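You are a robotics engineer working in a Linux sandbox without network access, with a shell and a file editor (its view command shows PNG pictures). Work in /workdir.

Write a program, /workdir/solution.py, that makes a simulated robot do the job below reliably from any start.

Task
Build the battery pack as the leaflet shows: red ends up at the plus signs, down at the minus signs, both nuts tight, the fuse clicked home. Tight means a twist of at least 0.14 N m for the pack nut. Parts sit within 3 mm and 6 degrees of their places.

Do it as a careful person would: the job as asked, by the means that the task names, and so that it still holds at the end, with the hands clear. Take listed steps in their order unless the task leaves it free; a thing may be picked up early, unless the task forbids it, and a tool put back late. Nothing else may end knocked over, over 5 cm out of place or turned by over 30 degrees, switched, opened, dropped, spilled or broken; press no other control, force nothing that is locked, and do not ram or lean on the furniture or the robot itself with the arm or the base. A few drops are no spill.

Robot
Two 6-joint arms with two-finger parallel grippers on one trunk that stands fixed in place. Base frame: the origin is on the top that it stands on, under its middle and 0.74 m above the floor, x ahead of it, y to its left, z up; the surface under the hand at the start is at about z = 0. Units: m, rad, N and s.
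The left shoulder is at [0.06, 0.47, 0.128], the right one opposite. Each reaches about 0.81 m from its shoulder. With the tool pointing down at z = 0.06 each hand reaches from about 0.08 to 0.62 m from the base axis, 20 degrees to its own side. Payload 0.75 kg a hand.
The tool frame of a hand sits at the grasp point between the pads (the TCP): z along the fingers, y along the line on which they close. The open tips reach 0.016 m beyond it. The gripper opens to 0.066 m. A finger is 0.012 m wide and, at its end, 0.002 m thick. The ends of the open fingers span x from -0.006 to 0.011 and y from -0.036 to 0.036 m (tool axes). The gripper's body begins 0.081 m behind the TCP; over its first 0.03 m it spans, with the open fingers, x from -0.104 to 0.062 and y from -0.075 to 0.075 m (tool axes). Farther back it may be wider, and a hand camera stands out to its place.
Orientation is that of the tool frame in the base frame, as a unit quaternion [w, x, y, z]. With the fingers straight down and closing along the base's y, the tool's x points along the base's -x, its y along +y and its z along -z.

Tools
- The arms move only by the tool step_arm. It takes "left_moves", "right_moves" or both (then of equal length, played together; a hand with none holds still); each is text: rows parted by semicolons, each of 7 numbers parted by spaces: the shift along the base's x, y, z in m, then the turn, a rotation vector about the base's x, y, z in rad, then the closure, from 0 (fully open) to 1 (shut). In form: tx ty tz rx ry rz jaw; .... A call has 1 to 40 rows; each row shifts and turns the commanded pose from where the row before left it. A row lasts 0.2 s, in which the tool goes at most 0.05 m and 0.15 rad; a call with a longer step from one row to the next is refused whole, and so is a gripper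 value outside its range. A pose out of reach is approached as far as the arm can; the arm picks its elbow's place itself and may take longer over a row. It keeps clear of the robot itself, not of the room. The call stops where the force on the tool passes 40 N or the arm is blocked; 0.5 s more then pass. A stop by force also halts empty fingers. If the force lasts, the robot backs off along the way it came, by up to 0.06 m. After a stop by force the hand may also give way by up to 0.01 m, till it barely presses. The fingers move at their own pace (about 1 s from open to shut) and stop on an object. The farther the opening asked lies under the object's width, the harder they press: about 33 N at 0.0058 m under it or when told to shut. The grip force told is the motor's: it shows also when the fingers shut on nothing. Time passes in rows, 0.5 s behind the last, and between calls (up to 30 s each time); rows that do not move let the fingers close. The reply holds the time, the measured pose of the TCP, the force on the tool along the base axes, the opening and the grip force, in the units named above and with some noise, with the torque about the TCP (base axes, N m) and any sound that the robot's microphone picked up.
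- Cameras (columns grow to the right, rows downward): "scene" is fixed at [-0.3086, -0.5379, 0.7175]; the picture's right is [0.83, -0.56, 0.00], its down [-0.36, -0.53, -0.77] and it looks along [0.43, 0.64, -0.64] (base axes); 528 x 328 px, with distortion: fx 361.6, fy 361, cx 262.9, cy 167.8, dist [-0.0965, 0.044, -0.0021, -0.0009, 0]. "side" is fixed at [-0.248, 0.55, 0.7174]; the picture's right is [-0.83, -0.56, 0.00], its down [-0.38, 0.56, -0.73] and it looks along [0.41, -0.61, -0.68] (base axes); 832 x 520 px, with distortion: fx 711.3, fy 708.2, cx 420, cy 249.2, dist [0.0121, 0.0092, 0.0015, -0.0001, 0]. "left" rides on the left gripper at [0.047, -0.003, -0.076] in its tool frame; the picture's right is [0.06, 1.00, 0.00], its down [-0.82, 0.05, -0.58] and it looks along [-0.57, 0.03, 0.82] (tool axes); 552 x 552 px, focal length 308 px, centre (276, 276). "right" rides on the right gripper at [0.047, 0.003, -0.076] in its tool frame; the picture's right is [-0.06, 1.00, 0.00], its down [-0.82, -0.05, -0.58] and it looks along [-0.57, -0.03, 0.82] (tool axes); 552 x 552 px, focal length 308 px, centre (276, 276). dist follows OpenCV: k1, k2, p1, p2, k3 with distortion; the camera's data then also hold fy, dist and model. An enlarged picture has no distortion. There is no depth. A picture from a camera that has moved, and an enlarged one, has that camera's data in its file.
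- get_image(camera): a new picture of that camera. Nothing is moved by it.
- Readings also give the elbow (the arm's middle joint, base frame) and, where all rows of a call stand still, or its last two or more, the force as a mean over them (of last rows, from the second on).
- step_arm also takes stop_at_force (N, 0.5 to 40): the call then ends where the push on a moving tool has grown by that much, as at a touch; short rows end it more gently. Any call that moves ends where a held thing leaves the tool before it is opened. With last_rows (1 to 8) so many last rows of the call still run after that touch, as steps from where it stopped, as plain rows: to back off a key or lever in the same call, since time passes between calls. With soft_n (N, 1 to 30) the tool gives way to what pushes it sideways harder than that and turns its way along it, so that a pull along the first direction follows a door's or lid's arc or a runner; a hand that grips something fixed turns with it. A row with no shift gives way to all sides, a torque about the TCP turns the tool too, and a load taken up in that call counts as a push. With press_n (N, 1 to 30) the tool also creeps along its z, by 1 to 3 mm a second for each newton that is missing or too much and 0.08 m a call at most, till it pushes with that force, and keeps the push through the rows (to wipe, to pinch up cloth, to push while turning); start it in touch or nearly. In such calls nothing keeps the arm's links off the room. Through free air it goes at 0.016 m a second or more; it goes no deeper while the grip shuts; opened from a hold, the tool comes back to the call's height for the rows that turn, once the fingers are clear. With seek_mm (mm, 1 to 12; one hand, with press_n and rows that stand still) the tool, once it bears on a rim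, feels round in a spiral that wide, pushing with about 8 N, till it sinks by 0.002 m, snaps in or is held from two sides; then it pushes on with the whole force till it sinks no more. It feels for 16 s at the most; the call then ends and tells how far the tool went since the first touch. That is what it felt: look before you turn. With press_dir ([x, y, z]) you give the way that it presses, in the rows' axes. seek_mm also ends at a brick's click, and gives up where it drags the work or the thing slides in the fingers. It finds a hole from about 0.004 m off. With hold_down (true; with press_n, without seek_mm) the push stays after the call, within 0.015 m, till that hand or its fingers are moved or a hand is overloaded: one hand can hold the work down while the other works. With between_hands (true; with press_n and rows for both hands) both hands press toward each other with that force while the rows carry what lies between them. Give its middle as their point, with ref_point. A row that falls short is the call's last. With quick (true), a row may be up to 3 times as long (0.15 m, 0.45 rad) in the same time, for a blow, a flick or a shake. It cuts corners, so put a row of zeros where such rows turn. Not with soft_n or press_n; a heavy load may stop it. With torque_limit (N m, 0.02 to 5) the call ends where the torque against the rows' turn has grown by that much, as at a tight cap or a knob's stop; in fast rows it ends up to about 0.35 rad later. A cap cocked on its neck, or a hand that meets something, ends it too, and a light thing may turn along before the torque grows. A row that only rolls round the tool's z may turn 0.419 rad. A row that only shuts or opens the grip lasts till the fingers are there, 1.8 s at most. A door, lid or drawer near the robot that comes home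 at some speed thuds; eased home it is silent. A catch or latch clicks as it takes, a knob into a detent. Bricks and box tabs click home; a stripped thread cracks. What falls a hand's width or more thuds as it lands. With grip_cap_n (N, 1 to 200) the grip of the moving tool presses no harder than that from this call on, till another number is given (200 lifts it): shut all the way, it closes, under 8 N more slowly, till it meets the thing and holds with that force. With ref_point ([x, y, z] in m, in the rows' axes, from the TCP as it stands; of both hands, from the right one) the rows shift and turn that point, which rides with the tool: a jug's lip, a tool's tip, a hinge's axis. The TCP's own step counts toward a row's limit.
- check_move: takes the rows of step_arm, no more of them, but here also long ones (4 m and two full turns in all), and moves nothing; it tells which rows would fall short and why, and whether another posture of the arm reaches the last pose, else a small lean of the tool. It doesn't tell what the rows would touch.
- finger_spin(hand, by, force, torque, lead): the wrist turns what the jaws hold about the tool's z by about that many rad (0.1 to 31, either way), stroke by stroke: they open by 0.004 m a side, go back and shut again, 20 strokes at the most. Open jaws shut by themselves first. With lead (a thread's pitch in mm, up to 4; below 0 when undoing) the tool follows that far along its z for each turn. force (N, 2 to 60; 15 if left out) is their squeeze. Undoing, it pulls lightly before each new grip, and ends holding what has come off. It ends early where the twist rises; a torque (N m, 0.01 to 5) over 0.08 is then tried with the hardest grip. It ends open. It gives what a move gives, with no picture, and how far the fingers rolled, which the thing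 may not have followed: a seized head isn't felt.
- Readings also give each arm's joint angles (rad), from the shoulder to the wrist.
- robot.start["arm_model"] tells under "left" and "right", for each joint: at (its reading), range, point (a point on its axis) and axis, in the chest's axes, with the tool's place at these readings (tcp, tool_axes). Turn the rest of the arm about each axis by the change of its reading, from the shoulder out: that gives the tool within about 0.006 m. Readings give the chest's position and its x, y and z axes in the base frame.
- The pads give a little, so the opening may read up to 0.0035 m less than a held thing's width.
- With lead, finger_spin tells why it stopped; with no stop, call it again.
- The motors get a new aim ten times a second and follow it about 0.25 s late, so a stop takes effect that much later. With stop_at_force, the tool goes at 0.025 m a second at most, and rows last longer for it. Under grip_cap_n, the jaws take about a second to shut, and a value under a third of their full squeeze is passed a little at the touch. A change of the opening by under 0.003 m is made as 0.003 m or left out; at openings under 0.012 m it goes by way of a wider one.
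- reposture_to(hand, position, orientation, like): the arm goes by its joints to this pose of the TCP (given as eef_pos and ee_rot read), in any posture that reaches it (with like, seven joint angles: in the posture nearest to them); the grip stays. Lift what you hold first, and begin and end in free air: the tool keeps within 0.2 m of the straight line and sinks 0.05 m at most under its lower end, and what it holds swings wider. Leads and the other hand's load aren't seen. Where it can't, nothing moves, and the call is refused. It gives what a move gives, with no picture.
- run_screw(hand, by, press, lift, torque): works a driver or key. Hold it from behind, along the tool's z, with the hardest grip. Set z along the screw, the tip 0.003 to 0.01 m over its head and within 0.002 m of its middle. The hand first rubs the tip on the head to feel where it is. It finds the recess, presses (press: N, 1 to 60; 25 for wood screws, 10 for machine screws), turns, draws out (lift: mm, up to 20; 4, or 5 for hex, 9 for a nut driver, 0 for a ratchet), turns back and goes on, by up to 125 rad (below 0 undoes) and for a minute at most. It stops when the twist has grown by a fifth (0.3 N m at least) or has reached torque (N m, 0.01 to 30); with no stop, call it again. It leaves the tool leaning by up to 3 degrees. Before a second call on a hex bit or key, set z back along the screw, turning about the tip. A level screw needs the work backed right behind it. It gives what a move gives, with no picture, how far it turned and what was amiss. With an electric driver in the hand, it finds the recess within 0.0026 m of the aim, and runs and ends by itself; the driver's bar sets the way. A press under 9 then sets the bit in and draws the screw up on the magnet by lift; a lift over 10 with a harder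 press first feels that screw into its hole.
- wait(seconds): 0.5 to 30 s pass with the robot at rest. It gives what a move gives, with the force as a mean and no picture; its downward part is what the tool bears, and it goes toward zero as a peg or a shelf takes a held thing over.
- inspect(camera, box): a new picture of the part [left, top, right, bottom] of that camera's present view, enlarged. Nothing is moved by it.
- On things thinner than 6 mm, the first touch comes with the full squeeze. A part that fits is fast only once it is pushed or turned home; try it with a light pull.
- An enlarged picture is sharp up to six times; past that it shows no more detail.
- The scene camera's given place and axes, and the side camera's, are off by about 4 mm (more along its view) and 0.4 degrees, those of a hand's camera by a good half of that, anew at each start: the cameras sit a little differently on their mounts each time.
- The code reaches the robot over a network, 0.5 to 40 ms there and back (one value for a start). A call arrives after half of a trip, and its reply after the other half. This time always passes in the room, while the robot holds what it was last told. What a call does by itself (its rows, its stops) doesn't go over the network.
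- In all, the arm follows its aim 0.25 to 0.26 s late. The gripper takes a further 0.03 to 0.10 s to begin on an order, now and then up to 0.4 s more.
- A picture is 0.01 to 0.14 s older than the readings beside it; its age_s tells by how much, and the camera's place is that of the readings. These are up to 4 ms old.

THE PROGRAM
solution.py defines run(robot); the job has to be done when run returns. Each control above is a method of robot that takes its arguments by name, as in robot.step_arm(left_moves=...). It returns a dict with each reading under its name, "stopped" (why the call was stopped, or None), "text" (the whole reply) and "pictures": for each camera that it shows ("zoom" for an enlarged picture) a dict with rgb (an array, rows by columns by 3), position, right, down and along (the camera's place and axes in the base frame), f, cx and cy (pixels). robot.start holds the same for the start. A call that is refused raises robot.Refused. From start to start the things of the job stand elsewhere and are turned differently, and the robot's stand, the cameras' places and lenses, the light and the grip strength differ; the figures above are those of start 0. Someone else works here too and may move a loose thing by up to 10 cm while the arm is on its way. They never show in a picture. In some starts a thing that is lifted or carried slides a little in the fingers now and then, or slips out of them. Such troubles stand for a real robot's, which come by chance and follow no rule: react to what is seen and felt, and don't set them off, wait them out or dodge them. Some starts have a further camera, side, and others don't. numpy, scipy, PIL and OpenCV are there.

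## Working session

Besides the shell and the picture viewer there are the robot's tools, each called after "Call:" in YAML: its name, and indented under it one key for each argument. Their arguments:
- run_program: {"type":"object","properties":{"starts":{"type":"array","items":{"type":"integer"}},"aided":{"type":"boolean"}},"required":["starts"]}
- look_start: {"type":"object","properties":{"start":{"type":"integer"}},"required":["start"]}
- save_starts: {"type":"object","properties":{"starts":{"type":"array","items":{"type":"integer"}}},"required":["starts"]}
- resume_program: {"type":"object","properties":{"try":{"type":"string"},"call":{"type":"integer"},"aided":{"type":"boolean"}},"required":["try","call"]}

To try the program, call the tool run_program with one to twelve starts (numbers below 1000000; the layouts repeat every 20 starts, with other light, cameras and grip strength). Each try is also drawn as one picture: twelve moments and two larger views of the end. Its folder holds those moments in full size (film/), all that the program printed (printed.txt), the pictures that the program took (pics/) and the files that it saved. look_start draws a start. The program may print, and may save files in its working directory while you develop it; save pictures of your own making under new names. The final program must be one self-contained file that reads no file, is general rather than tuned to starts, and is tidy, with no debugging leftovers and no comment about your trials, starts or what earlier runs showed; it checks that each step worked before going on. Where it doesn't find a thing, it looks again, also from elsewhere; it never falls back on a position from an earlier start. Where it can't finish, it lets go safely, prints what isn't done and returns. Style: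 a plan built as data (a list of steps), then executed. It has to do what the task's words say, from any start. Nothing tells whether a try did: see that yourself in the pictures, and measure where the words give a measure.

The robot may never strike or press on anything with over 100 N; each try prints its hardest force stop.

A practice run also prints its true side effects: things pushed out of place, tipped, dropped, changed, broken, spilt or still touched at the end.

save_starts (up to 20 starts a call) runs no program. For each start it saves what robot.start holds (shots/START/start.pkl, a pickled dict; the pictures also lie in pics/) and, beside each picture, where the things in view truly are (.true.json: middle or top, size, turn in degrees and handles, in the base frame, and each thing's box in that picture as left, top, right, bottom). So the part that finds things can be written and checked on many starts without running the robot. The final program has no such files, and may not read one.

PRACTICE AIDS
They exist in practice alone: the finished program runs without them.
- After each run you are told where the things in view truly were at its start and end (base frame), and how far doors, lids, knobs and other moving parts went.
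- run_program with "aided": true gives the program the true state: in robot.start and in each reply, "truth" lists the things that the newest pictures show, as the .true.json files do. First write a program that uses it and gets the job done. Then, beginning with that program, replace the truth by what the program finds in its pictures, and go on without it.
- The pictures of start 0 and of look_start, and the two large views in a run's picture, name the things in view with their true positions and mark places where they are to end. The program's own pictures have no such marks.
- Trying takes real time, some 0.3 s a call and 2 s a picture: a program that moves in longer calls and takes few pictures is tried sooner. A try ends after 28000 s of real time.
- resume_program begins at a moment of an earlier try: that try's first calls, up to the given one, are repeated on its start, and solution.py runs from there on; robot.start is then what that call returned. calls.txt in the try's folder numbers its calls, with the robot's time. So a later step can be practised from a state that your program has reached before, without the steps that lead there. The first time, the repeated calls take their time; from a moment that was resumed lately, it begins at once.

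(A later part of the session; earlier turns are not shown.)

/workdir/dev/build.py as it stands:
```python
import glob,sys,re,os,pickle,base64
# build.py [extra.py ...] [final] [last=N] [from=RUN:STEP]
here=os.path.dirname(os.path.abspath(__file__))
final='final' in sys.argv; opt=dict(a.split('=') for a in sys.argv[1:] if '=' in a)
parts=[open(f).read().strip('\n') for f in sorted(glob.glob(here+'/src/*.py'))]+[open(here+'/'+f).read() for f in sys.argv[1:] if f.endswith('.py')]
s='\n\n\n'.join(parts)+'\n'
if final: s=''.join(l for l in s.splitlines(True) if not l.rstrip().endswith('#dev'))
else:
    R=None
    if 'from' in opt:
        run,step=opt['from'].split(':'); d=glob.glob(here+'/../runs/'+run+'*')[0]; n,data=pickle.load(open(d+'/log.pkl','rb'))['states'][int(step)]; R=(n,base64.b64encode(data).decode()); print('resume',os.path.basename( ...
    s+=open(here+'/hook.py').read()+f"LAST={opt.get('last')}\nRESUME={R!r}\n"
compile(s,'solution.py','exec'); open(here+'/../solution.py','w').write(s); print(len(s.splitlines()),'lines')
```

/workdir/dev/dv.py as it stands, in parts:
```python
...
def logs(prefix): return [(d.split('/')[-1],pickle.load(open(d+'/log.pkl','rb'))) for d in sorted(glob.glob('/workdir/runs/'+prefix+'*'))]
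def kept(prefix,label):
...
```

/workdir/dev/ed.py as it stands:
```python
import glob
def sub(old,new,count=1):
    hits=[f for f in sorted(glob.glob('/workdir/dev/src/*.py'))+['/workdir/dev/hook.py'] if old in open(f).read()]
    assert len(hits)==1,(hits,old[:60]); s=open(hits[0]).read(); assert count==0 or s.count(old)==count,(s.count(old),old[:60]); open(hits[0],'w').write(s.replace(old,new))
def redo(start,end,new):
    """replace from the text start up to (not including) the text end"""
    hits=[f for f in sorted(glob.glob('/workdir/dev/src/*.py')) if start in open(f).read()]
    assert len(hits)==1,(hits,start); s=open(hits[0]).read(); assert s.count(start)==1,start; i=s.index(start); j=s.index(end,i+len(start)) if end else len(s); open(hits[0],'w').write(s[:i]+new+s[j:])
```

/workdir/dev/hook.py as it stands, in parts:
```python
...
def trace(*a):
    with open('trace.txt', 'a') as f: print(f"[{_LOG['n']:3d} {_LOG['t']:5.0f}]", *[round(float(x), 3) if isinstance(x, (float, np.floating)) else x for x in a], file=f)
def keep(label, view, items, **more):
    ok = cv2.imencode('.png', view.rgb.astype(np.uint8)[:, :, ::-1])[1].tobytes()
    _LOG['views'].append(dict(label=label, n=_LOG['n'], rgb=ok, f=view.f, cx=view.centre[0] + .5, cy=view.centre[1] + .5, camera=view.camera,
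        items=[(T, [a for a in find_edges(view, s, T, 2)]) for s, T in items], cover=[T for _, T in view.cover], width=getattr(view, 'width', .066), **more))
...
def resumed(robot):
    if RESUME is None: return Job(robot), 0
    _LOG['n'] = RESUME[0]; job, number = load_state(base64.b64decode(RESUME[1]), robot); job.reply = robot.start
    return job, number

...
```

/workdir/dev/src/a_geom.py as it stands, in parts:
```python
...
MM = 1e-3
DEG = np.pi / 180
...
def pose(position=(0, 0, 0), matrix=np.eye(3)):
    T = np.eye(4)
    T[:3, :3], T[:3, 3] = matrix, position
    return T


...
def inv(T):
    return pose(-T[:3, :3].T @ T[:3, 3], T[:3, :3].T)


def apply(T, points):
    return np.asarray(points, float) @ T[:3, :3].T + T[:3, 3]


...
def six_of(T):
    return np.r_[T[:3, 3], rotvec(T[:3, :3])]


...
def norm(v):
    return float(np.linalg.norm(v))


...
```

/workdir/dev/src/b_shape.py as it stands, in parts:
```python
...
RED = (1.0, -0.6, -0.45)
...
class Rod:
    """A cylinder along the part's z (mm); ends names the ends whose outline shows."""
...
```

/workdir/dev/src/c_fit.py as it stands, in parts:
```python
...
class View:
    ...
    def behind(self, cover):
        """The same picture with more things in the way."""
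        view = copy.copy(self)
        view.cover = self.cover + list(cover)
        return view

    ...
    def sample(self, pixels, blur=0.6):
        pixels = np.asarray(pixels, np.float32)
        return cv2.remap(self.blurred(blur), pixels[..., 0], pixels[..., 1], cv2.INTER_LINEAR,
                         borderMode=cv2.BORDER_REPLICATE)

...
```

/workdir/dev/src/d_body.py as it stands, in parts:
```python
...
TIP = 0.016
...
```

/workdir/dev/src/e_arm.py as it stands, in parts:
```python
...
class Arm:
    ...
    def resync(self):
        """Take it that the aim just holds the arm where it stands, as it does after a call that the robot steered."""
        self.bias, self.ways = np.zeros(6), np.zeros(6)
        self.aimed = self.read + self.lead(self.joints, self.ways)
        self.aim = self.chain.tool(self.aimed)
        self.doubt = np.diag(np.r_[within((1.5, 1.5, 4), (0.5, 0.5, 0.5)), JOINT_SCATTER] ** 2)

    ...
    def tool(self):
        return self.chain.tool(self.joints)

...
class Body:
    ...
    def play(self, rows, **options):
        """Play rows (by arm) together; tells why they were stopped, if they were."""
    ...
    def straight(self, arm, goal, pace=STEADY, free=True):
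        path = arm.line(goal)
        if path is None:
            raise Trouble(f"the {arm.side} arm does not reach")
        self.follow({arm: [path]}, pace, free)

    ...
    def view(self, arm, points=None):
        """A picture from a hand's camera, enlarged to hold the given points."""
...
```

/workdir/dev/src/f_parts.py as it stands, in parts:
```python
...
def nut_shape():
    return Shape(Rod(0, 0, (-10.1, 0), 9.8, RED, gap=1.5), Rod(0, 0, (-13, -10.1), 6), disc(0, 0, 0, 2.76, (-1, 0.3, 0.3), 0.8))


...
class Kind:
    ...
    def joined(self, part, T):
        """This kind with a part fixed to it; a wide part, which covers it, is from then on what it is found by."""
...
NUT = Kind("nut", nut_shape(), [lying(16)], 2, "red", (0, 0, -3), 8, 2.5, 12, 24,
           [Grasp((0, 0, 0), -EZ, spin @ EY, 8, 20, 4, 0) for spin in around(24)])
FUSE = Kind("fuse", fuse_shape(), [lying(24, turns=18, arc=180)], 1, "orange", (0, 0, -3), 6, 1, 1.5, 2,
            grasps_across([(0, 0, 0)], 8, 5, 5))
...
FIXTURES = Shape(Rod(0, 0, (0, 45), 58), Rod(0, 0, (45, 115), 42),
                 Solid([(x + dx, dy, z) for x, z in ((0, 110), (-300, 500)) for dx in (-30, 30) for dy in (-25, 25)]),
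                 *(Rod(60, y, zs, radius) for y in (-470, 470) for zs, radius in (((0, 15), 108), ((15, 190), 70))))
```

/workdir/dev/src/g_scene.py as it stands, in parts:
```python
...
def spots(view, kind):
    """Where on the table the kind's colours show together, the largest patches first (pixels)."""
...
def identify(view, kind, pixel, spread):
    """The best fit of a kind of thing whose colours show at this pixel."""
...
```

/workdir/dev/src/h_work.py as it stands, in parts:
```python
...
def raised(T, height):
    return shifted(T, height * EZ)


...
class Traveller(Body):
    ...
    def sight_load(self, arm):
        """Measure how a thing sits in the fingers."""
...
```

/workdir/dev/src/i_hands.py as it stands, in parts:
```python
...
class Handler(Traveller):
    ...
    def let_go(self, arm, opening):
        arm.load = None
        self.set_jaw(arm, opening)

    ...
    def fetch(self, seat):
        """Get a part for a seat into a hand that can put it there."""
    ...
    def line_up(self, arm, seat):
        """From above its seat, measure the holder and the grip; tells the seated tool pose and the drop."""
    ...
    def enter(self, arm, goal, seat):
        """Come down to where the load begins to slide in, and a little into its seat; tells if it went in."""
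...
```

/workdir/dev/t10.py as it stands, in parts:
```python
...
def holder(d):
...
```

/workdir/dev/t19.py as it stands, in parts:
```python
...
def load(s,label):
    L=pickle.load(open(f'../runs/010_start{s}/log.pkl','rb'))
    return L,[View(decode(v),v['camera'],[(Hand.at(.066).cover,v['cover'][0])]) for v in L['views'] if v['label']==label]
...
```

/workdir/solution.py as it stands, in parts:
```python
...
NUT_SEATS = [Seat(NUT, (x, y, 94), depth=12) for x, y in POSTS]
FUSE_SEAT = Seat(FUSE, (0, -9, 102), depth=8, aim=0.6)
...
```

```bash
cd /workdir/dev; grep -v "steer\| try" ../runs/021_start2/trace.txt | cut -c1-230 | grep -v ">> step_arm stopped in"; cat ../runs/021_start2/printed.txt
```

```text
[288   521] ==== step 12 run a nut down
[290   526]   sight holder 0.518 99 moved [ 0.61 -0.8  -0.09  0.11 -0.05 -0.91] [201.01   8.76   0.21]
[291   526]   sight nut 0.844 65 moved [-0.33  0.59 -0.36  0.01 -0.02  0.  ] [240.43 -24.02  97.41]
[297   540]   sight nut 0.922 71 moved [ 0.42 -0.59  0.8   0.01 -0.05 -0.  ] [240.85 -24.61  98.22]
[297   540]   stroke 0 None 3.441
[301   549]   sight nut 0.831 64 moved [-0.87 -1.24 -0.93 -0.   -0.01 -0.  ] [239.97 -25.85  97.28]
[301   549]   stroke 1 None 2.51
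[306   558]   sight nut 0.896 69 moved [-0.01 -0.54 -0.43 -0.05 -0.02 -0.  ] [239.97 -26.39  96.85]
[306   558]   stroke 2 None 2.08
[311   569]   sight nut 0.857 66 moved [ 0.22  0.08 -0.64  0.04 -0.03  0.  ] [240.19 -26.31  96.22]
[311   569]   stroke 3 None 1.443
[316   580]   sight nut 0.909 70 moved [-0.13 -0.87 -0.53 -0.02  0.   -0.  ] [240.06 -27.18  95.69]
[316   580]   stroke 4 None 0.917
[320   588]   sight nut 0.922 71 moved [-0.64 -1.47 -0.68 -0.03 -0.   -0.  ] [239.42 -28.65  95.01]
[320   588]   stroke 5 None 0.239
[324   597]   sight nut 0.909 70 moved [-0.75 -1.38 -0.63 -0.05 -0.03 -0.  ] [238.67 -30.03  94.38]
[324   597]   stroke 6 None -0.394
[327   604]   sight nut 0.909 70 moved [-0.01 -0.48 -0.45 -0.04 -0.04 -0.  ] [238.65 -30.51  93.93]
[327   604]   stroke 7 None -0.842
[330   611]   sight nut 0.857 66 moved [-1.93 -1.75 -0.63 -0.01 -0.05  0.  ] [236.72 -32.26  93.3 ]
[330   611]   stroke 8 stopped in row 10 (right hand): the torque grew by the amount asked; the commanded pose is now the measured one -1.473
[331   613] ==== step 13 put on a nut
[331   613] pick nut right [ 158.68 -142.28   14.9 ] yaw 61.684
[333   616]   sight nut 0.818 63 moved [-0.51 -0.91 -1.01 -9.74  8.37 -6.3 ] [ 158.17 -143.18   13.9 ]
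[340   626]   closed on nut right 0.02 [ 0.19 -0.72 -0.91 -0.06  0.36 -0.11]
[343   636]   in hand nut 0.939 46 off [-1.12  0.09 -3.4   0.35  0.1   0.  ] 0.018
[344   636]   sight holder 0.924 290 moved [-1.21 -3.34  0.2   0.12  0.34 -5.96] [199.8    5.42   0.41]
[345   636]   guide 1.0 24 [ 0.17  0.2   0.    0.   -0.   -0.  ]
[352   646]   over [ 0.3  -0.25 -0.56 -0.09 -0.11  0.2 ]
[354   648]   entered [ 0.11 -1.15 -2.16  0.13 -0.2   0.14]
[355   650]   down 0.006 [ 0.27 -0.69 -0.67 -0.11  0.02 -0.08]
[356   650]   in hand nut 0.98 49 off [ 0.24 -0.02 -0.46  0.42 -0.08  0.  ] 0.018
[356   650]   held at [ 0.58 -0.77  6.91  0.04  0.47  0.12]
[360   654]   sight holder 0.905 305 moved [ 0.3  -0.27  0.23  0.09 -0.02  0.  ] [200.1    5.14   0.65]
[360   654]   sight nut 0.961 74 moved [ 0.09  0.5   2.86  0.65 -0.28 -0.  ] [163.78  42.96  98.02]
[360   654]   seated [ 0.96 -0.31  2.58 -0.65  0.1  60.  ]
[360   654] ==== step 14 run a nut down
[362   660]   sight holder 0.79 256 moved [ 0.43 -0.06  0.07  0.03 -0.04  0.24] [200.52   5.09   0.72]
[363   660]   sight nut 0.818 63 moved [-0.55  0.46 -0.35  0.04 -0.01 -0.  ] [163.88  42.27  98.15]
[369   673]   sight nut 0.909 70 moved [-0.98 -1.17 -0.83  0.04 -0.04 -0.  ] [162.9   41.1   97.32]
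[369   673]   stroke 0 None 1.818
[374   683]   sight nut 0.896 69 moved [-0.1  -0.89 -0.5   0.04 -0.04 -0.  ] [162.79  40.21  96.81]
[374   683]   stroke 1 None 1.313
[378   693]   sight nut 0.883 68 moved [-1.09 -1.89 -0.33  0.11 -0.01 -0.  ] [161.7   38.31  96.48]
[378   693]   stroke 2 None 0.979
[383   702]   sight nut 0.883 68 moved [ 0.38  0.87 -0.58  0.07  0.02  0.  ] [162.08  39.18  95.9 ]
[383   702]   stroke 3 None 0.399
[388   712]   sight nut 0.909 70 moved [-0.38 -0.69 -0.7   0.01  0.    0.  ] [161.7   38.49  95.2 ]
[388   712]   stroke 4 None -0.297
[393   722]   sight nut 0.844 65 moved [-0.81 -0.59 -0.6   0.04  0.   -0.  ] [160.9  37.9  94.6]
[393   722]   stroke 5 None -0.896
[397   730]   sight nut 0.844 65 moved [-0.34 -0.05 -0.51  0.07 -0.04 -0.  ] [160.55  37.85  94.09]
[397   730]   stroke 6 None -1.408
[402   740]   sight nut 0.844 65 moved [ 0.14 -1.26 -0.28  0.05  0.   -0.  ] [160.69  36.58  93.81]
[402   740]   stroke 7 stopped in row 11 (right hand): the torque grew by the amount asked; the commanded pose is now the measured one -1.686
[403   742] ==== step 15 tighten the first nut
[406   755]   sight nut 0.961 74 moved [-4.24 -5.65  0.44 -0.    0.02  0.  ] [160.19  36.16  95.94]
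[408   756]   sight nut 0.948 73 moved [-0.3   0.05  0.17  0.05  0.02 -0.  ] [159.89  36.21  96.11]
[415   766]   sight nut 0.974 75 moved [-0.9  -1.13 -1.59 -0.04 -0.04 -0.  ] [236.3  -33.62  93.35]
[420   773]    twist -19.175 lag 0.706 T 0.12 strayed 0.286 0.018 33.3 [1.1, 1.9, 7.4]
[421   774]    twist -13.573 lag 0.834 T 0.11 strayed 0.415 0.018 33.3 [0.8, -1.2, 5.8]
[422   776]    twist -8.085 lag 1.076 T 0.161 strayed 0.549 0.018 32.6 [1.2, -0.7, 4.7]
[423   777]    twist -2.5 lag 1.221 T 0.251 strayed 0.699 0.018 32.7 [-0.4, -3.8, 4.3]
[425   778]   sight nut 0.922 71 moved [-0.54  0.02 -0.34 -0.03  0.01  0.  ] [235.76 -33.59  93.01]
[425   778]   twists [0.22] [('cell holder', [0.199, 0.005, 0.047], 137.0), ('pack nut', [0.16, 0.04, 0.089], 124.0), ('pack nut', [0.237, -0.03, 0.089], 27.0)]
[430   784]   sight holder 0.903 140 moved [-1.52 -3.02 -0.98 -0.25 -0.17  2.1 ] [199.     2.07  -0.26]
[430   784] ==== step 16 tighten the second nut
[433   798]   sight nut 0.974 75 moved [-0.22 -1.01 -0.01 -0.06 -0.    0.  ] [236.52 -34.76  94.22]
[441   809]   sight nut 0.831 64 moved [-0.78 -0.3  -0.04  0.03  0.01 -0.  ] [160.51  37.54  94.21]
[446   816]    twist -92.119 lag 0.362 T 0.06 strayed 0.043 0.018 32.9 [-0.3, 1.3, 4.5]
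[447   817]    twist -86.422 lag 0.394 T 0.089 strayed 0.217 0.018 33.2 [0.8, -3.8, 7.8]
[448   818]    twist -80.797 lag 0.499 T 0.14 strayed 0.336 0.018 32.7 [-1.1, 1.5, 4.2]
[449   820]    twist -75.203 lag 0.635 T 0.12 strayed 0.462 0.018 34.0 [0.1, 2.1, 5.0]
[450   821]    twist -69.08 lag 0.242 T 0.089 strayed 0.537 0.018 33.2 [0.7, -2.1, 7.7]
[451   822]    twist -63.642 lag 0.532 T 0.13 strayed 0.709 0.018 32.9 [-0.7, -0.4, 5.7]
[453   824]   sight nut 0.883 68 moved [-0.22  0.89  0.65  0.01  0.08  0.  ] [160.3   38.43  94.87]
[453   824]   twists [0.11] [('cell holder', [0.199, 0.006, 0.047], 137.0), ('pack nut', [0.16, 0.041, 0.089], 91.0), ('pack nut', [0.237, -0.03, 0.089], 27.0)]
[457   828]    twist -92.322 lag 0.873 T 0.12 strayed 0.092 0.018 33.2 [0.8, -4.8, 0.7]
[458   830]    twist -86.541 lag 0.822 T 0.13 strayed 0.192 0.018 32.6 [0.4, -1.1, -0.3]
[459   831]    twist -80.916 lag 0.927 T 0.17 strayed 0.35 0.018 32.1 [0.3, -1.8, 0.3]
[460   832]    twist -75.013 lag 0.753 T 0.14 strayed 0.779 0.018 32.8 [1.3, -2.4, -0.2]
[461   834]    twist -69.606 lag 1.076 T 0.13 strayed 0.953 0.018 33.2 [0.1, -1.8, -0.8]
[462   835]    twist -63.707 lag 0.906 T 0.14 strayed 1.086 0.018 33.0 [1.6, 0.1, 0.8]
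[464   837]   sight nut 0.818 63 moved [ 1.29  1.46 -0.2   0.05  0.03 -0.  ] [161.59  39.89  94.66]
[464   837]   twists [0.11 0.14] [('cell holder', [0.199, 0.006, 0.047], 136.0), ('pack nut', [0.162, 0.042, 0.089], 58.0), ('pack nut', [0.237, -0.03, 0.089], 27.0)]
[467   840]    twist -92.313 lag 0.868 T 0.128 strayed 0.135 0.018 33.3 [1.8, -3.6, 1.9]
[468   842]    twist -86.507 lag 0.792 T 0.132 strayed 0.316 0.018 33.1 [-0.4, 1.5, -0.3]
[469   843]    twist -80.802 lag 0.817 T 0.131 strayed 0.632 0.018 32.8 [0.7, 1.5, -0.2]
[470   844]    twist -74.904 lag 0.648 T 0.151 strayed 0.822 0.018 32.4 [0.8, 0.5, 0.0]
[471   845]    twist -69.356 lag 0.829 T 0.141 strayed 1.303 0.018 32.6 [0.7, 1.1, -0.9]
[472   847]    twist -63.456 lag 0.659 T 0.192 strayed 1.519 0.018 32.6 [0.7, 0.7, -0.2]
[474   848]   sight nut 0.844 65 moved [ 2.26  2.2  -0.09  0.    0.06  0.  ] [163.84  42.09  94.57]
[474   848]   twists [0.11 0.14 0.16] [('cell holder', [0.2, 0.008, 0.047], 135.0), ('pack nut', [0.164, 0.045, 0.089], 29.0), ('pack nut', [0.237, -0.029, 0.089], 27.0)]
[478   853]    twist -92.506 lag 1.069 T 0.157 strayed 0.17 0.018 32.6 [1.1, -3.0, 1.0]
[479   854]    twist -86.63 lag 0.923 T 0.164 strayed 0.343 0.018 33.0 [0.3, 2.9, -0.2]
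[480   856]    twist -81.023 lag 1.045 T 0.149 strayed 0.806 0.018 32.9 [0.9, -3.4, 0.5]
[481   857]    twist -75.4 lag 1.152 T 0.228 strayed 0.929 0.018 33.4 [2.7, -5.3, -0.1]
[482   858]    twist -69.701 lag 1.182 T 0.213 strayed 1.098 0.018 32.8 [1.1, 0.0, 0.0]
[483   860]    twist -63.721 lag 0.932 T 0.203 strayed 1.323 0.018 33.7 [-0.7, 2.0, -0.1]
[485   861]   sight nut 0.87 67 moved [ 1.43  1.54 -0.09  0.    0.04  0.  ] [165.27  43.63  94.49]
[485   861]   twists [0.11 0.14 0.16 0.19] [('cell holder', [0.201, 0.008, 0.047], 133.0), ('pack nut', [0.165, 0.046, 0.089], 0.0), ('pack nut', [0.237, -0.029, 0.089], 27.0)]
[488   865]    twist -91.81 lag 1.101 T 0.131 strayed 0.762 0.018 33.2 [0.2, -4.6, -0.4]
[489   866]    twist -85.989 lag 1.009 T 0.22 strayed 1.561 0.018 32.4 [0.6, -1.4, 0.3]
[490   867]    twist -80.373 lag 1.123 T 0.259 strayed 2.25 0.018 33.2 [0.4, 1.6, -0.1]
[492   869]   sight nut 0.844 65 moved [ 1.83  1.14  0.01  0.04  0.04 -0.  ] [167.1   44.77  94.49]
[492   869]   twists [0.11 0.14 0.16 0.19 0.22] [('cell holder', [0.202, 0.009, 0.047], 132.0), ('pack nut', [0.167, 0.047, 0.089], -12.0), ('pack nut', [0.237, -0.03, 0.089], 26.0)]
[496   873]   sight holder 0.826 209 moved [ 2.56  3.56  1.03 -0.11  0.18 -5.57] [201.55   5.63   0.77]
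[496   873] ==== step 17 end
[496   873] real 1012.095 cpu 20.173
```

```bash
cd /workdir/dev; cat > p2.py <<'E'
from ed import *
sub('Rod(0, 0, (-10.1, 0), 9.8, RED, gap=1.5)','Rod(0, 0, (-10.1, 0), 9.62, RED, gap=1.5)')
E
python p2.py; cat > x_b.py <<'E'
def tr(robot, *names): return [(t['name'][-6:], [round(1000 * c) for c in t['centre']], t['yaw'], t['tilt']) for t in robot.truth if any(n in t['name'] for n in names)]
def say(job, arm, *w):
    r = job.reply; trace(*w, 'F', r[arm.side + '_force'], 'w', arm.width, r[arm.side + '_grasp_force'], 'tip', apply(inv(job.holder.pose) @ arm.tool, (0, 0, TIP)) / MM, 'lean', arm.tool[:2, 2] / DEG, 'lag', (arm.aimed - arm.read) / DEG)
def run(robot):
    job, _ = resumed(robot); arm = job.right; nut = arm.load; seat = NUT_SEATS[0]
    job.holder.kind.round = False
    job.let_go(arm, 0.025); job.straight(arm, raised(arm.tool, 0.035))
    job.holder.kind = job.holder.kind.joined(NUT, seat.pose); job.scene.things.remove(nut)
    seat = FUSE_SEAT
    arm = job.fetch(seat); goal, drop = job.line_up(arm, seat)
    trace('entered?', job.enter(arm, goal, seat)); say(job, arm, 'entered'); job.sight_load(arm); trace(six_of(inv(job.holder.pose) @ arm.load.pose) * np.repeat([1e3, 57.3], 3), tr(robot, 'fuse', 'holder'))
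    for n in (5, 10, 15, 20, 25, 30):
        job.play({arm: [np.zeros(6)] * 15}, press_n=n); say(job, arm, 'press', n); arm.resync()
        job.sight_load(arm); trace(six_of(inv(job.holder.pose) @ arm.load.pose) * np.repeat([1e3, 57.3], 3), tr(robot, 'fuse', 'holder'))
    job.let_go(arm, 0.012); job.straight(arm, raised(arm.tool, 0.04)); keep('after', job.view(arm), []); trace(tr(robot, 'fuse', 'holder'))
E
python build.py x_b.py from=015_start2:12
```

```text
resume 015_start2 call 286
1918 lines
```

Call:
resume_program:
  try: "015_start2"
  call: 286
  aided: true

```text
start 2: the program crashed; ended at 527 s after 5 calls; force stops 0; side effects: none; picture: runs/022_start2/film.png
truly, at the start (base frame, m): cell holder middle [0.198, -0.002, 0.047], turned 127.0 degrees; pack cell middle [0.103, 0.239, 0.037], turned 16.0 degrees; pack cell middle [0.176, 0.278, 0.037], turned 32.0 degrees; pack cell middle [0.133, 0.278, 0.037], turned -139.0 degrees; pack cell middle [0.201, 0.11, 0.033], turned -128.0 degrees; pack cell middle [0.102, 0.179, 0.037], turned -79.0 degrees; pack cell middle [0.224, 0.145, 0.037], turned 25.0 degrees; contact plate middle [0.25, -0.19, 0.009], turned -90.0 degrees; protection board middle [0.205, -0.284, 0.013], turned 110.0 degrees; blade fuse middle [0.118, -0.24, 0.014], turned -90.0 degrees; pack nut middle [0.16, -0.14, 0.011], turned 171.0 degrees; pack nut middle [0.118, -0.185, 0.011], turned -90.0 degrees; battery pack leaflet middle [0.427, 0.024, 0.133], turned -93.0 degrees; lid tray middle [0.19, -0.19, 0.008], turned -90.0 degrees; cell tray middle [0.17, 0.205, 0.009], turned -90.0 degrees
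truly, at the end (base frame, m): cell holder middle [0.201, 0.012, 0.047], turned 142.0 degrees; pack cell middle [0.208, 0.022, 0.042], turned -80.0 degrees; pack cell middle [0.227, 0.007, 0.042], turned 7.0 degrees; pack cell middle [0.189, 0.036, 0.042], turned 128.0 degrees; pack cell middle [0.193, 0.003, 0.042], turned -119.0 degrees; pack cell middle [0.174, 0.018, 0.042], turned 71.0 degrees; pack cell middle [0.212, -0.012, 0.042], turned -29.0 degrees; contact plate middle [0.201, 0.013, 0.074], turned -38.0 degrees; protection board middle [0.2, 0.012, 0.085], turned 142.0 degrees; blade fuse middle [0.118, -0.24, 0.014], turned -90.0 degrees; pack nut middle [0.16, -0.14, 0.011], turned 171.0 degrees; pack nut middle [0.241, -0.02, 0.094], turned 148.0 degrees; cell tray middle [0.17, 0.205, 0.009], turned -90.0 degrees; lid tray middle [0.19, -0.19, 0.008], turned -90.0 degrees; battery pack leaflet middle [0.427, 0.024, 0.133], turned -93.0 degrees
Traceback (most recent call last):
  File "solution.py", line 1882, in run
    try: _run(_Proxy(robot))
         ~~~~^^^^^^^^^^^^^^^
  File "solution.py", line 1849, in run
    arm = job.fetch(seat); goal, drop = job.line_up(arm, seat)
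  File "solution.py", line 1568, in fetch
    self.pick(thing, arm, grasp)
    ~~~~~~~~~^^^^^^^^^^^^^^^^^^^
  File "solution.py", line 1531, in pick
    self.close_on(arm, thing, grasp)
    ~~~~~~~~~~~~~^^^^^^^^^^^^^^^^^^^
  File "solution.py", line 1510, in close_on
    self.move_in(arm, thing, grasp)
    ~~~~~~~~~~~~^^^^^^^^^^^^^^^^^^^
  File "solution.py", line 1496, in move_in
    self.sight(arm, thing, spread=(5, 5, 5, 3, 3, 3) if self.other(arm).load is thing else None)
    ~~~~~~~~~~^^^^^^^^^^^^^^^^^^^^^^^^^^^^^^^^^^^^^^^^^^^^^^^^^^^^^^^^^^^^^^^^^^^^^^^^^^^^^^^^^^
  File "solution.py", line 1387, in sight
    raise Trouble(f"the {thing} is not where it was")
<run_path>.Trouble: the fuse is not where it was
```

```bash
cd /workdir/dev; cat ../runs/022_start2/trace.txt | cut -c1-200; python v.py 022 . 1 600; python - <<'E'
import pickle,cv2,numpy as np
v=pickle.load(open('/workdir/runs/022_start2/log.pkl','rb'))['views'][-1]
a=cv2.resize(cv2.imdecode(np.frombuffer(v['rgb'],np.uint8),1),(600,600)); b=cv2.imread('t.png'); cv2.imwrite('t.png',np.hstack([a,b]))
E
```

```text
[288   521] pick fuse left [163.83 294.15  23.99] yaw 99.309
[291   527]   sight fuse 0.0 0 moved [-4.   -5.14  0.   -0.   -0.   -7.  ] [159.83 289.01  23.99]
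[291   527] real 19.032 cpu 1.82
```

View /workdir/dev/t.png

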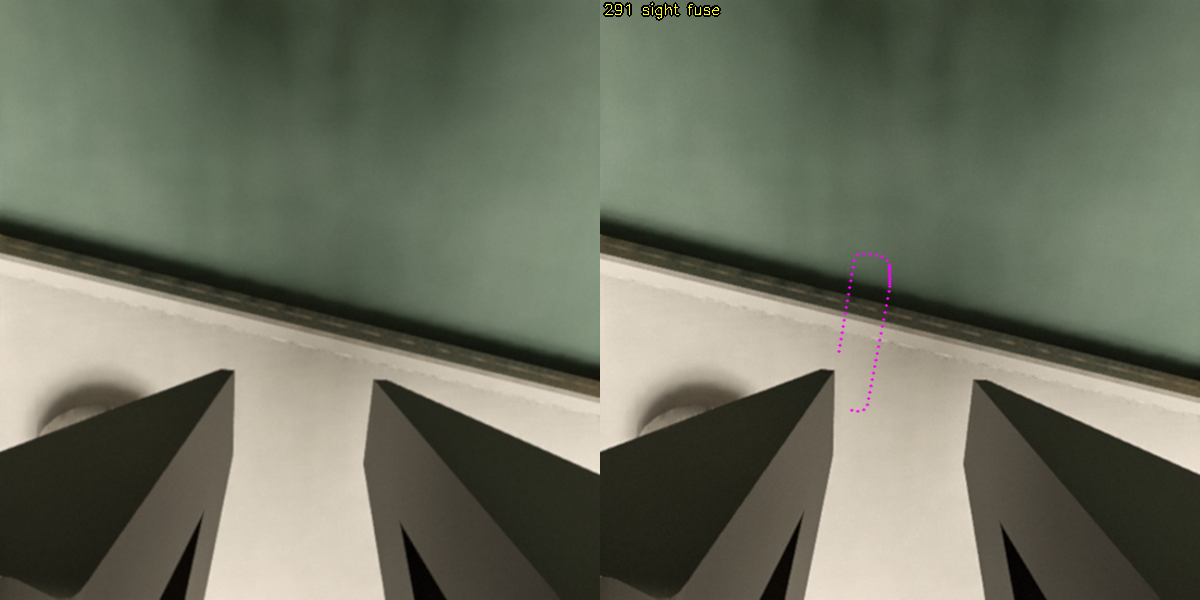

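```bash
cd /workdir/dev; cat > t41.py <<'E'
from dv import *
import collections
for name,L in logs('0'):
    sv=[v for v in L['views'] if v['label']=='survey']
    if not sv: continue
    tr=[c['reply'].get('truth') for c in L['calls'] if c['reply'].get('truth')]
    print(name,len(sv),[v['n'] for v in sv],len(tr), list(L.get('states',{}).keys())[:3])
print(tr[0][:3])
E
python t41.py; ls ../shots; ls ../runs/015_start2/pics | head -20
```

```text
0
1
10
11
12
13
14
15
16
17
18
19
2
3
4
5
6
7
8
9
000_left.json
000_left.png
000_right.json
000_right.png
000_scene.json
000_scene.png
000_side.json
000_side.png
002_left.json
002_left.png
005_right.json
005_right.png
007_zoom.json
007_zoom.png
010_zoom.json
010_zoom.png
014_zoom.json
014_zoom.png
018_zoom.json
018_zoom.pngTraceback (most recent call last):
  File "/workdir/dev/t41.py", line 3, in <module>
    for name,L in logs('0'):
                  ~~~~^^^^^
  File "/workdir/dev/dv.py", line 6, in logs
    def logs(prefix): return [(d.split('/')[-1],pickle.load(open(d+'/log.pkl','rb'))) for d in sorted(glob.glob('/workdir/runs/'+prefix+'*'))]
                                                            ~~~~^^^^^^^^^^^^^^^^^^^
FileNotFoundError: [Errno 2] No such file or directory: '/workdir/runs/002_start1/log.pkl'
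```

```bash
cd /workdir/dev; sed -i "s|for d in sorted(glob.glob('/workdir/runs/'+prefix+'\*'))\]|for d in sorted(glob.glob('/workdir/runs/'+prefix+'*')) if glob.glob(d+'/log.pkl')]|" dv.py; python t41.py
```

```text
Traceback (most recent call last):
  File "/workdir/dev/t41.py", line 4, in <module>
    sv=[v for v in L['views'] if v['label']=='survey']
                   ~^^^^^^^^^
KeyError: 'views'
```

```bash
cd /workdir/dev; sed -i "s|if glob.glob(d+'/log.pkl')\]|if glob.glob(d+'/log.pkl') and d.split('/')[-1]>='009']|" dv.py; python t41.py
```

```text
010_start0 4 [18, 19, 21, 22] 43 []
010_start10 4 [18, 19, 21, 22] 43 []
010_start11 4 [18, 19, 21, 22] 43 []
010_start14 4 [18, 19, 21, 22] 43 []
010_start15 4 [18, 19, 21, 22] 43 []
010_start18 4 [18, 19, 21, 22] 43 []
010_start3 4 [18, 19, 21, 22] 43 []
010_start7 4 [18, 19, 21, 22] 43 []
011_start0 4 [29, 29, 29, 29] 114 [0, 1, 2]
011_start4 4 [26, 26, 26, 26] 97 [0, 1, 2]
011_start5 4 [27, 27, 27, 27] 100 [0, 1, 2]
012_start0 4 [29, 29, 29, 29] 166 [0, 1, 2]
012_start1 4 [27, 27, 27, 27] 105 [0, 1, 2]
012_start4 4 [26, 26, 26, 26] 133 [0, 1, 2]
012_start5 4 [27, 27, 27, 27] 167 [0, 1, 2]
014_start0 4 [29, 29, 29, 29] 219 [0, 1, 2]
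014_start1 4 [27, 27, 27, 27] 94 [0, 1, 2]
014_start2 4 [27, 27, 27, 27] 168 [0, 1, 2]
014_start4 4 [26, 26, 26, 26] 92 [0, 1, 2]
014_start5 4 [27, 27, 27, 27] 98 [0, 1, 2]
014_start6 4 [27, 27, 27, 27] 95 [0, 1, 2]
015_start0 4 [29, 29, 29, 29] 269 [0, 1, 2]
015_start1 4 [27, 27, 27, 27] 254 [0, 1, 2]
015_start2 4 [27, 27, 27, 27] 286 [0, 1, 2]
015_start6 4 [27, 27, 27, 27] 74 [0, 1, 2]
[{'name': 'cell holder', 'centre': [0.231, 0.053, 0.047], 'size': [0.124, 0.06, 0.094], 'yaw': -35.0, 'tilt': 0, 'foot_top_z': [0.0, 0.094]}, {'name': 'pack cell', 'centre': [0.205, 0.305, 0.037], 'size': [0.018, 0.018, 0.065], 'yaw': -90.0, 'tilt': 0, 'foot_top_z': [0.004, 0.069]}, {'name': 'pack cell', 'centre': [0.205, 0.255, 0.037], 'size': [0.018, 0.018, 0.065], 'yaw': -90.0, 'tilt': 0, 'foot_top_z': [0.004, 0.069]}]
```

```bash
cd /workdir/dev; cat > t42.py <<'E'
from dv import *
NAMES={'fuse':'blade fuse','nut':'pack nut','cell':'pack cell','plate':'contact plate','board':'protection board','holder':'cell holder'}
def truths(L,n):
    out={}
    for c in L['calls'][:n]:
        for t in c['reply'].get('truth') or []: out[(t['name'],*np.round(np.array(t['centre'][:2])/0.02+.13))]=t
    return list(out.values())
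if __name__=='__main__':
  rows=[];crops=[]
  for pre in ('010','015','014_start4','014_start5'):
    Ls=dict(logs(pre))
    for v in kept(pre,'survey'):
        T=truths(Ls[v.name],30); v=v.behind([(FIXTURES,np.eye(4))])
        for px in spots(v,FUSE)[:4]:
            F=identify(v,FUSE,px,FUSE.spread); d=min([norm(F.pose[:2,3]-t['centre'][:2]) for t in T if t['name']=='blade fuse'] or [9])
            c=v.sample(px[None,None],0.6)[0]/255; hsv=cv2.cvtColor(c[None],cv2.COLOR_RGB2HSV)[0,0]
            if F.merit>0.35 or d<0.02: print(v.name,v.n,'TRUE ' if d<0.02 else 'false',round(F.merit,2),F.count,hsv,F.pose[:3,3]/MM)
E
python t42.py
```

```text
010_start0 22 false 0.8 32 [22.13  0.6   0.73] [335.15  79.95  23.98]
010_start10 19 TRUE  0.56 45 [23.31  0.67  0.66] [ 277.88 -244.25   23.95]
010_start10 19 false 0.41 35 [20.09  0.62  0.64] [600.81  30.3   23.99]
010_start10 19 false 0.55 44 [22.93  0.58  0.71] [ 517.86 -137.09   24.03]
010_start10 19 false 0.54 44 [14.6   0.54  0.51] [ 543.26 -188.66   24.02]
010_start10 21 false 0.62 49 [21.67  0.69  0.69] [603.06  39.59  23.95]
010_start10 21 false 0.59 48 [20.81  0.55  0.55] [562.32 116.    24.03]
010_start10 21 false 0.48 39 [14.97  0.44  0.3 ] [297.2   46.09  23.98]
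010_start10 21 false 0.5 42 [21.5   0.42  0.69] [557.41 116.62  23.99]
010_start10 22 false 0.73 58 [20.28  0.68  0.72] [598.21 133.36  23.93]
010_start10 22 false 0.49 41 [22.77  0.59  0.77] [ 512.93 -136.54   23.99]
010_start10 22 TRUE  0.89 68 [20.7   0.34  0.95] [ 276.76 -243.85   23.89]
010_start10 22 TRUE  0.89 68 [21.85  0.37  0.84] [ 276.76 -243.86   23.89]
010_start11 18 false 0.62 50 [21.26  0.67  0.62] [575.17  24.21  23.96]
010_start11 18 false 0.41 35 [24.67  0.53  0.7 ] [ 466.04 -158.65   24.01]
010_start11 18 false 0.66 52 [19.2  0.5  0.5] [526.29 103.05  24.01]
010_start11 18 false 0.42 35 [24.56  0.42  0.15] [277.11  91.54  23.98]
010_start11 19 TRUE  0.88 67 [25.82  0.62  0.71] [ 221.1  -275.59   23.84]
010_start11 19 false 0.52 43 [21.8   0.63  0.63] [549.11  14.36  23.97]
010_start11 19 false 0.48 40 [24.05  0.56  0.61] [ 470.16 -149.98   23.99]
010_start11 21 false 0.61 49 [20.04  0.56  0.55] [503.92 101.87  23.99]
010_start11 21 false 0.55 45 [21.11  0.4   0.7 ] [498.68 102.56  24.03]
010_start11 21 false 0.79 61 [24.91  0.24  0.36] [289.97   8.9   23.77]
010_start11 22 false 0.48 39 [23.33  0.54  0.75] [ 460.47 -150.24   23.99]
010_start11 22 TRUE  0.89 68 [23.5   0.3   0.97] [ 221.33 -276.08   23.99]
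010_start11 22 TRUE  0.89 68 [23.78  0.3   0.98] [ 221.33 -276.08   23.99]
010_start11 22 false 0.39 33 [37.67  0.72  0.41] [ 203.3  -167.61   23.99]
010_start14 18 false 0.74 59 [20.81  0.67  0.63] [511.41 269.54  23.92]
010_start14 18 false 0.56 46 [21.29  0.61  0.63] [492.28 177.01  23.97]
010_start14 18 false 0.52 43 [25.38  0.58  0.73] [427.03  41.62  23.99]
010_start14 18 false 0.66 52 [19.6   0.39  0.23] [217.85 119.86  24.02]
010_start14 19 TRUE  0.89 68 [27.06  0.51  0.75] [ 166.33 -188.38   23.8 ]
010_start14 19 TRUE  0.89 68 [27.24  0.51  0.76] [ 166.32 -188.38   23.8 ]
010_start14 21 false 0.63 50 [21.45  0.69  0.65] [471.46 267.32  23.93]
010_start14 21 false 0.52 42 [21.82  0.64  0.69] [460.26 176.76  23.96]
010_start14 21 false 0.53 43 [16.79  0.54  0.31] [220.39 116.94  23.98]
010_start14 21 false 0.53 43 [17.27  0.43  0.34] [220.4  117.1   23.99]
010_start14 22 false 0.41 35 [26.79  0.55  0.85] [422.78  68.5   23.98]
010_start15 18 false 0.6 49 [22.3   0.55  0.58] [487.94 -40.62  23.96]
010_start15 18 false 0.57 47 [21.88  0.64  0.56] [512.91  43.3   23.95]
010_start15 18 false 0.42 36 [26.03  0.51  0.63] [ 414.14 -153.53   23.99]
010_start15 18 false 0.43 36 [14.25  0.53  0.4 ] [153.76 270.1   23.98]
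010_start15 19 TRUE  0.82 63 [27.17  0.5   0.63] [ 163.04 -202.21   23.85]
010_start15 19 TRUE  0.84 64 [26.95  0.51  0.63] [ 163.05 -202.21   23.85]
010_start15 19 false 0.44 37 [23.54  0.48  0.53] [476.73  24.1   24.01]
010_start15 19 false 0.49 41 [25.66  0.49  0.63] [ 419.03 -134.57   24.02]
010_start15 21 false 0.61 48 [20.57  0.47  0.51] [442.39 119.74  24.03]
010_start15 21 false 0.52 42 [16.29  0.49  0.45] [337.07 358.21  23.97]
010_start15 21 false 0.5 41 [14.5   0.53  0.53] [337.55 358.09  24.01]
010_start15 22 false 0.43 36 [26.72  0.52  0.59] [ 404.02 -135.88   23.95]
010_start18 18 false 0.65 52 [22.74  0.65  0.61] [520.93  99.75  23.93]
010_start18 18 false 0.55 45 [23.34  0.57  0.68] [496.64  11.72  23.98]
010_start18 18 false 0.52 42 [27.19  0.45  0.8 ] [416.51 -94.32  23.99]
010_start18 18 false 0.81 63 [22.64  0.48  0.52] [476.43 171.58  24.  ]
010_start18 19 TRUE  0.82 63 [25.38  0.54  0.57] [ 174.62 -188.69   23.81]
010_start18 19 false 0.52 43 [25.41  0.58  0.59] [424.94 -83.62  23.97]
010_start18 21 false 0.65 51 [22.71  0.63  0.72] [483.81 102.2   23.99]
010_start18 21 false 0.44 23 [26.    0.51  0.87] [ 419.68 -111.71   24.  ]
010_start18 21 false 0.52 42 [22.39  0.52  0.63] [457.97 174.35  24.  ]
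010_start3 18 false 0.63 50 [22.75  0.68  0.68] [440.47  34.09  23.96]
010_start3 19 false 0.51 42 [24.93  0.58  0.71] [ 369.77 -144.42   24.01]
010_start3 19 TRUE  0.89 68 [21.55  0.49  0.52] [ 114.93 -239.33   23.92]
010_start3 19 TRUE  0.89 68 [24.96  0.41  0.67] [ 114.92 -239.32   23.92]
010_start3 19 false 0.58 46 [12.14  0.58  0.26] [381.78 -12.01  23.99]
010_start3 21 false 0.53 43 [23.13  0.66  0.69] [393.22  36.66  23.99]
010_start3 21 false 0.5 42 [22.21  0.64  0.68] [388.51 -48.79  23.98]
010_start3 22 false 0.55 45 [22.71  0.65  0.63] [387.24  21.68  23.96]
010_start3 22 false 0.42 35 [23.51  0.63  0.57] [ 358.71 -144.82   23.98]
010_start3 22 false 0.49 40 [19.59  0.45  0.19] [588.17 146.85  24.  ]
010_start7 18 false 0.76 60 [21.56  0.69  0.64] [579.67 148.95  23.91]
010_start7 18 false 0.6 49 [21.62  0.64  0.66] [561.81  59.13  23.95]
010_start7 18 false 0.88 67 [21.57  0.52  0.55] [523.54 217.94  24.01]
010_start7 18 false 0.53 43 [13.88  0.37  0.36] [263.57  87.8   23.99]
010_start7 19 TRUE  0.55 44 [24.7   0.53  0.76] [ 218.35 -193.48   23.88]
010_start7 19 false 0.58 46 [24.73  0.59  0.73] [478.23 -48.17  24.03]
010_start7 19 false 0.66 52 [16.06  0.33  0.72] [478.61 215.43  24.03]
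010_start7 19 false 0.52 43 [14.37  0.54  0.54] [489.96   8.17  24.03]
010_start7 21 false 0.75 58 [21.89  0.69  0.68] [538.43 149.14  23.9 ]
010_start7 21 false 0.59 48 [21.95  0.63  0.76] [529.    58.55  23.96]
010_start7 21 false 0.56 45 [21.47  0.57  0.62] [501.17 218.45  24.  ]
010_start7 21 false 0.46 38 [22.04  0.32  0.35] [309.81  80.69  23.98]
010_start7 22 TRUE  0.87 66 [21.85  0.41  0.84] [ 217.2 -192.3   23.9]
010_start7 22 false 0.43 37 [25.97  0.44  0.43] [496.78 -87.14  23.99]
015_start0 29 false 0.65 51 [22.51  0.67  0.77] [354.09  94.2   24.  ]
015_start0 29 false 0.56 45 [22.39  0.63  0.79] [342.43   6.35  23.96]
015_start0 29 false 0.39 33 [22.12  0.6   0.7 ] [333.73 168.22  23.99]
015_start0 29 false 0.55 45 [22.48  0.61  0.73] [341.14  64.96  23.96]
015_start0 29 false 0.42 35 [23.39  0.6   0.7 ] [303.45 -99.33  23.95]
015_start0 29 false 0.67 54 [22.08  0.68  0.75] [393.61  95.15  23.89]
015_start0 29 false 0.57 29 [22.36  0.63  0.78] [373.8    4.07  23.99]
015_start0 29 false 0.66 53 [22.69  0.57  0.7 ] [355.8  165.87  24.01]
015_start0 29 false 0.51 42 [24.96  0.53  0.78] [310.74 -99.62  23.97]
015_start0 29 TRUE  0.88 67 [23.46  0.37  0.73] [  67.05 -246.93   23.96]
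015_start0 29 TRUE  0.88 67 [21.33  0.35  0.66] [  67.05 -246.94   23.95]
015_start1 27 false 0.66 53 [20.54  0.69  0.56] [478.43 260.07  23.92]
015_start1 27 false 0.55 44 [20.81  0.63  0.61] [455.64 165.96  23.95]
015_start1 27 false 0.56 45 [18.74  0.51  0.5 ] [447.53 317.74  24.  ]
015_start1 27 false 0.53 43 [16.99  0.39  0.59] [447.53 317.73  24.  ]
015_start1 27 false 0.76 60 [20.19  0.68  0.53] [516.03 257.57  23.92]
015_start1 27 false 0.49 41 [20.4   0.63  0.55] [486.5  165.12  23.98]
015_start1 27 false 0.55 45 [23.52  0.58  0.63] [403.82  28.57  23.98]
015_start1 27 false 0.45 37 [20.81  0.42  0.48] [180.39 273.8   23.96]
015_start1 27 TRUE  0.84 64 [23.25  0.48  0.83] [ 161.74 -187.22   23.79]
015_start1 27 TRUE  0.81 62 [23.    0.49  0.77] [ 161.69 -187.21   23.79]
015_start2 27 false 0.65 51 [21.81  0.72  0.58] [417.48  80.44  23.94]
015_start2 27 false 0.46 30 [25.    0.63  0.7 ] [ 350.42 -131.21   23.98]
015_start2 27 false 0.43 36 [17.82  0.4   0.42] [206.29  31.14  23.99]
015_start2 27 false 0.42 35 [20.95  0.38  0.49] [206.3   31.08  23.99]
015_start2 27 false 0.43 36 [24.38  0.62  0.7 ] [ 351.49 -107.27   24.  ]
015_start2 27 false 0.43 28 [14.9   0.32  0.74] [183.5  -19.11  23.99]
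015_start2 27 false 0.48 40 [21.74  0.67  0.6 ] [429.01  -6.25  23.98]
015_start2 27 false 0.64 52 [21.37  0.73  0.54] [457.41  81.18  23.93]
015_start2 27 false 0.56 46 [18.2   0.35  0.52] [362.44  34.63  23.98]
015_start2 27 false 0.78 62 [13.79  0.4   0.63] [547.42 135.56  24.01]
015_start2 27 false 0.5 42 [26.85  0.53  0.77] [ 355.51 -109.45   23.97]
015_start2 27 TRUE  0.87 66 [24.19  0.43  0.67] [ 115.17 -241.56   23.89]
015_start2 27 TRUE  0.87 66 [24.5   0.41  0.65] [ 115.16 -241.56   23.89]
015_start6 27 false 0.87 67 [23.08  0.67  0.63] [474.65 210.2   23.91]
015_start6 27 false 0.59 47 [23.5   0.62  0.67] [456.39 117.93  23.89]
015_start6 27 false 0.65 51 [23.    0.55  0.58] [446.4  274.44  24.  ]
015_start6 27 TRUE  0.85 45 [34.29  0.32  1.  ] [ 164.98 -189.85   24.05]
015_start6 27 false 0.83 65 [22.84  0.67  0.57] [511.91 212.01  23.91]
015_start6 27 false 0.53 44 [23.34  0.61  0.58] [486.17 119.55  23.96]
015_start6 27 false 0.41 23 [28.83  0.48  0.73] [403.7  -11.32  24.  ]
015_start6 27 false 0.65 51 [22.93  0.52  0.5 ] [465.85 274.82  23.98]
015_start6 27 TRUE  0.82 63 [25.72  0.5   0.72] [ 165.12 -189.24   23.81]
015_start6 27 false 0.46 39 [27.77  0.54  0.82] [407.88   2.96  23.96]
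015_start6 27 false 0.46 39 [17.47  0.49  0.57] [428.55 -42.9   24.01]
014_start4 26 false 0.66 53 [21.75  0.66  0.54] [479.2  231.32  23.95]
014_start4 26 false 0.53 43 [21.88  0.59  0.58] [459.01 137.06  23.91]
014_start4 26 false 0.61 48 [20.76  0.49  0.46] [445.7  290.41  24.01]
014_start4 26 false 0.76 60 [22.17  0.64  0.56] [516.84 228.99  23.92]
014_start4 26 false 0.57 47 [22.02  0.59  0.58] [489.97 136.96  23.96]
014_start4 26 false 0.49 41 [25.47  0.54  0.68] [411.41   2.65  23.96]
014_start4 26 false 0.87 66 [20.54  0.42  0.46] [471.23 290.91  24.  ]
014_start4 26 false 0.47 34 [25.42  0.55  0.81] [411.41  17.56  23.97]
014_start4 26 TRUE  0.81 62 [22.58  0.46  0.74] [ 155.83 -194.89   23.81]
014_start5 27 false 0.64 52 [21.35  0.71  0.47] [543.29 204.3   23.94]
014_start5 27 false 0.53 44 [21.53  0.66  0.52] [525.76 110.54  23.9 ]
014_start5 27 false 0.68 53 [21.54  0.54  0.41] [506.2  266.85  24.  ]
014_start5 27 false 0.5 42 [23.7   0.39  0.58] [490.64 256.93  24.02]
014_start5 27 TRUE  0.89 68 [21.03  0.37  0.89] [ 223.75 -195.17   23.85]
014_start5 27 TRUE  0.89 68 [20.69  0.34  0.8 ] [ 223.78 -195.17   23.86]
014_start5 27 false 0.76 60 [21.17  0.68  0.5 ] [582.67 203.09  23.92]
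014_start5 27 false 0.52 43 [21.68  0.65  0.48] [558.53 110.34  23.98]
014_start5 27 false 0.48 40 [25.17  0.57  0.61] [478.68 -22.89  23.97]
014_start5 27 false 0.88 67 [20.7   0.45  0.41] [528.59 266.1   24.03]
014_start5 27 TRUE  0.61 48 [22.77  0.61  0.58] [ 222.2  -194.66   23.87]
014_start5 27 false 0.5 41 [23.54  0.56  0.67] [474.35  -7.98  23.98]
```

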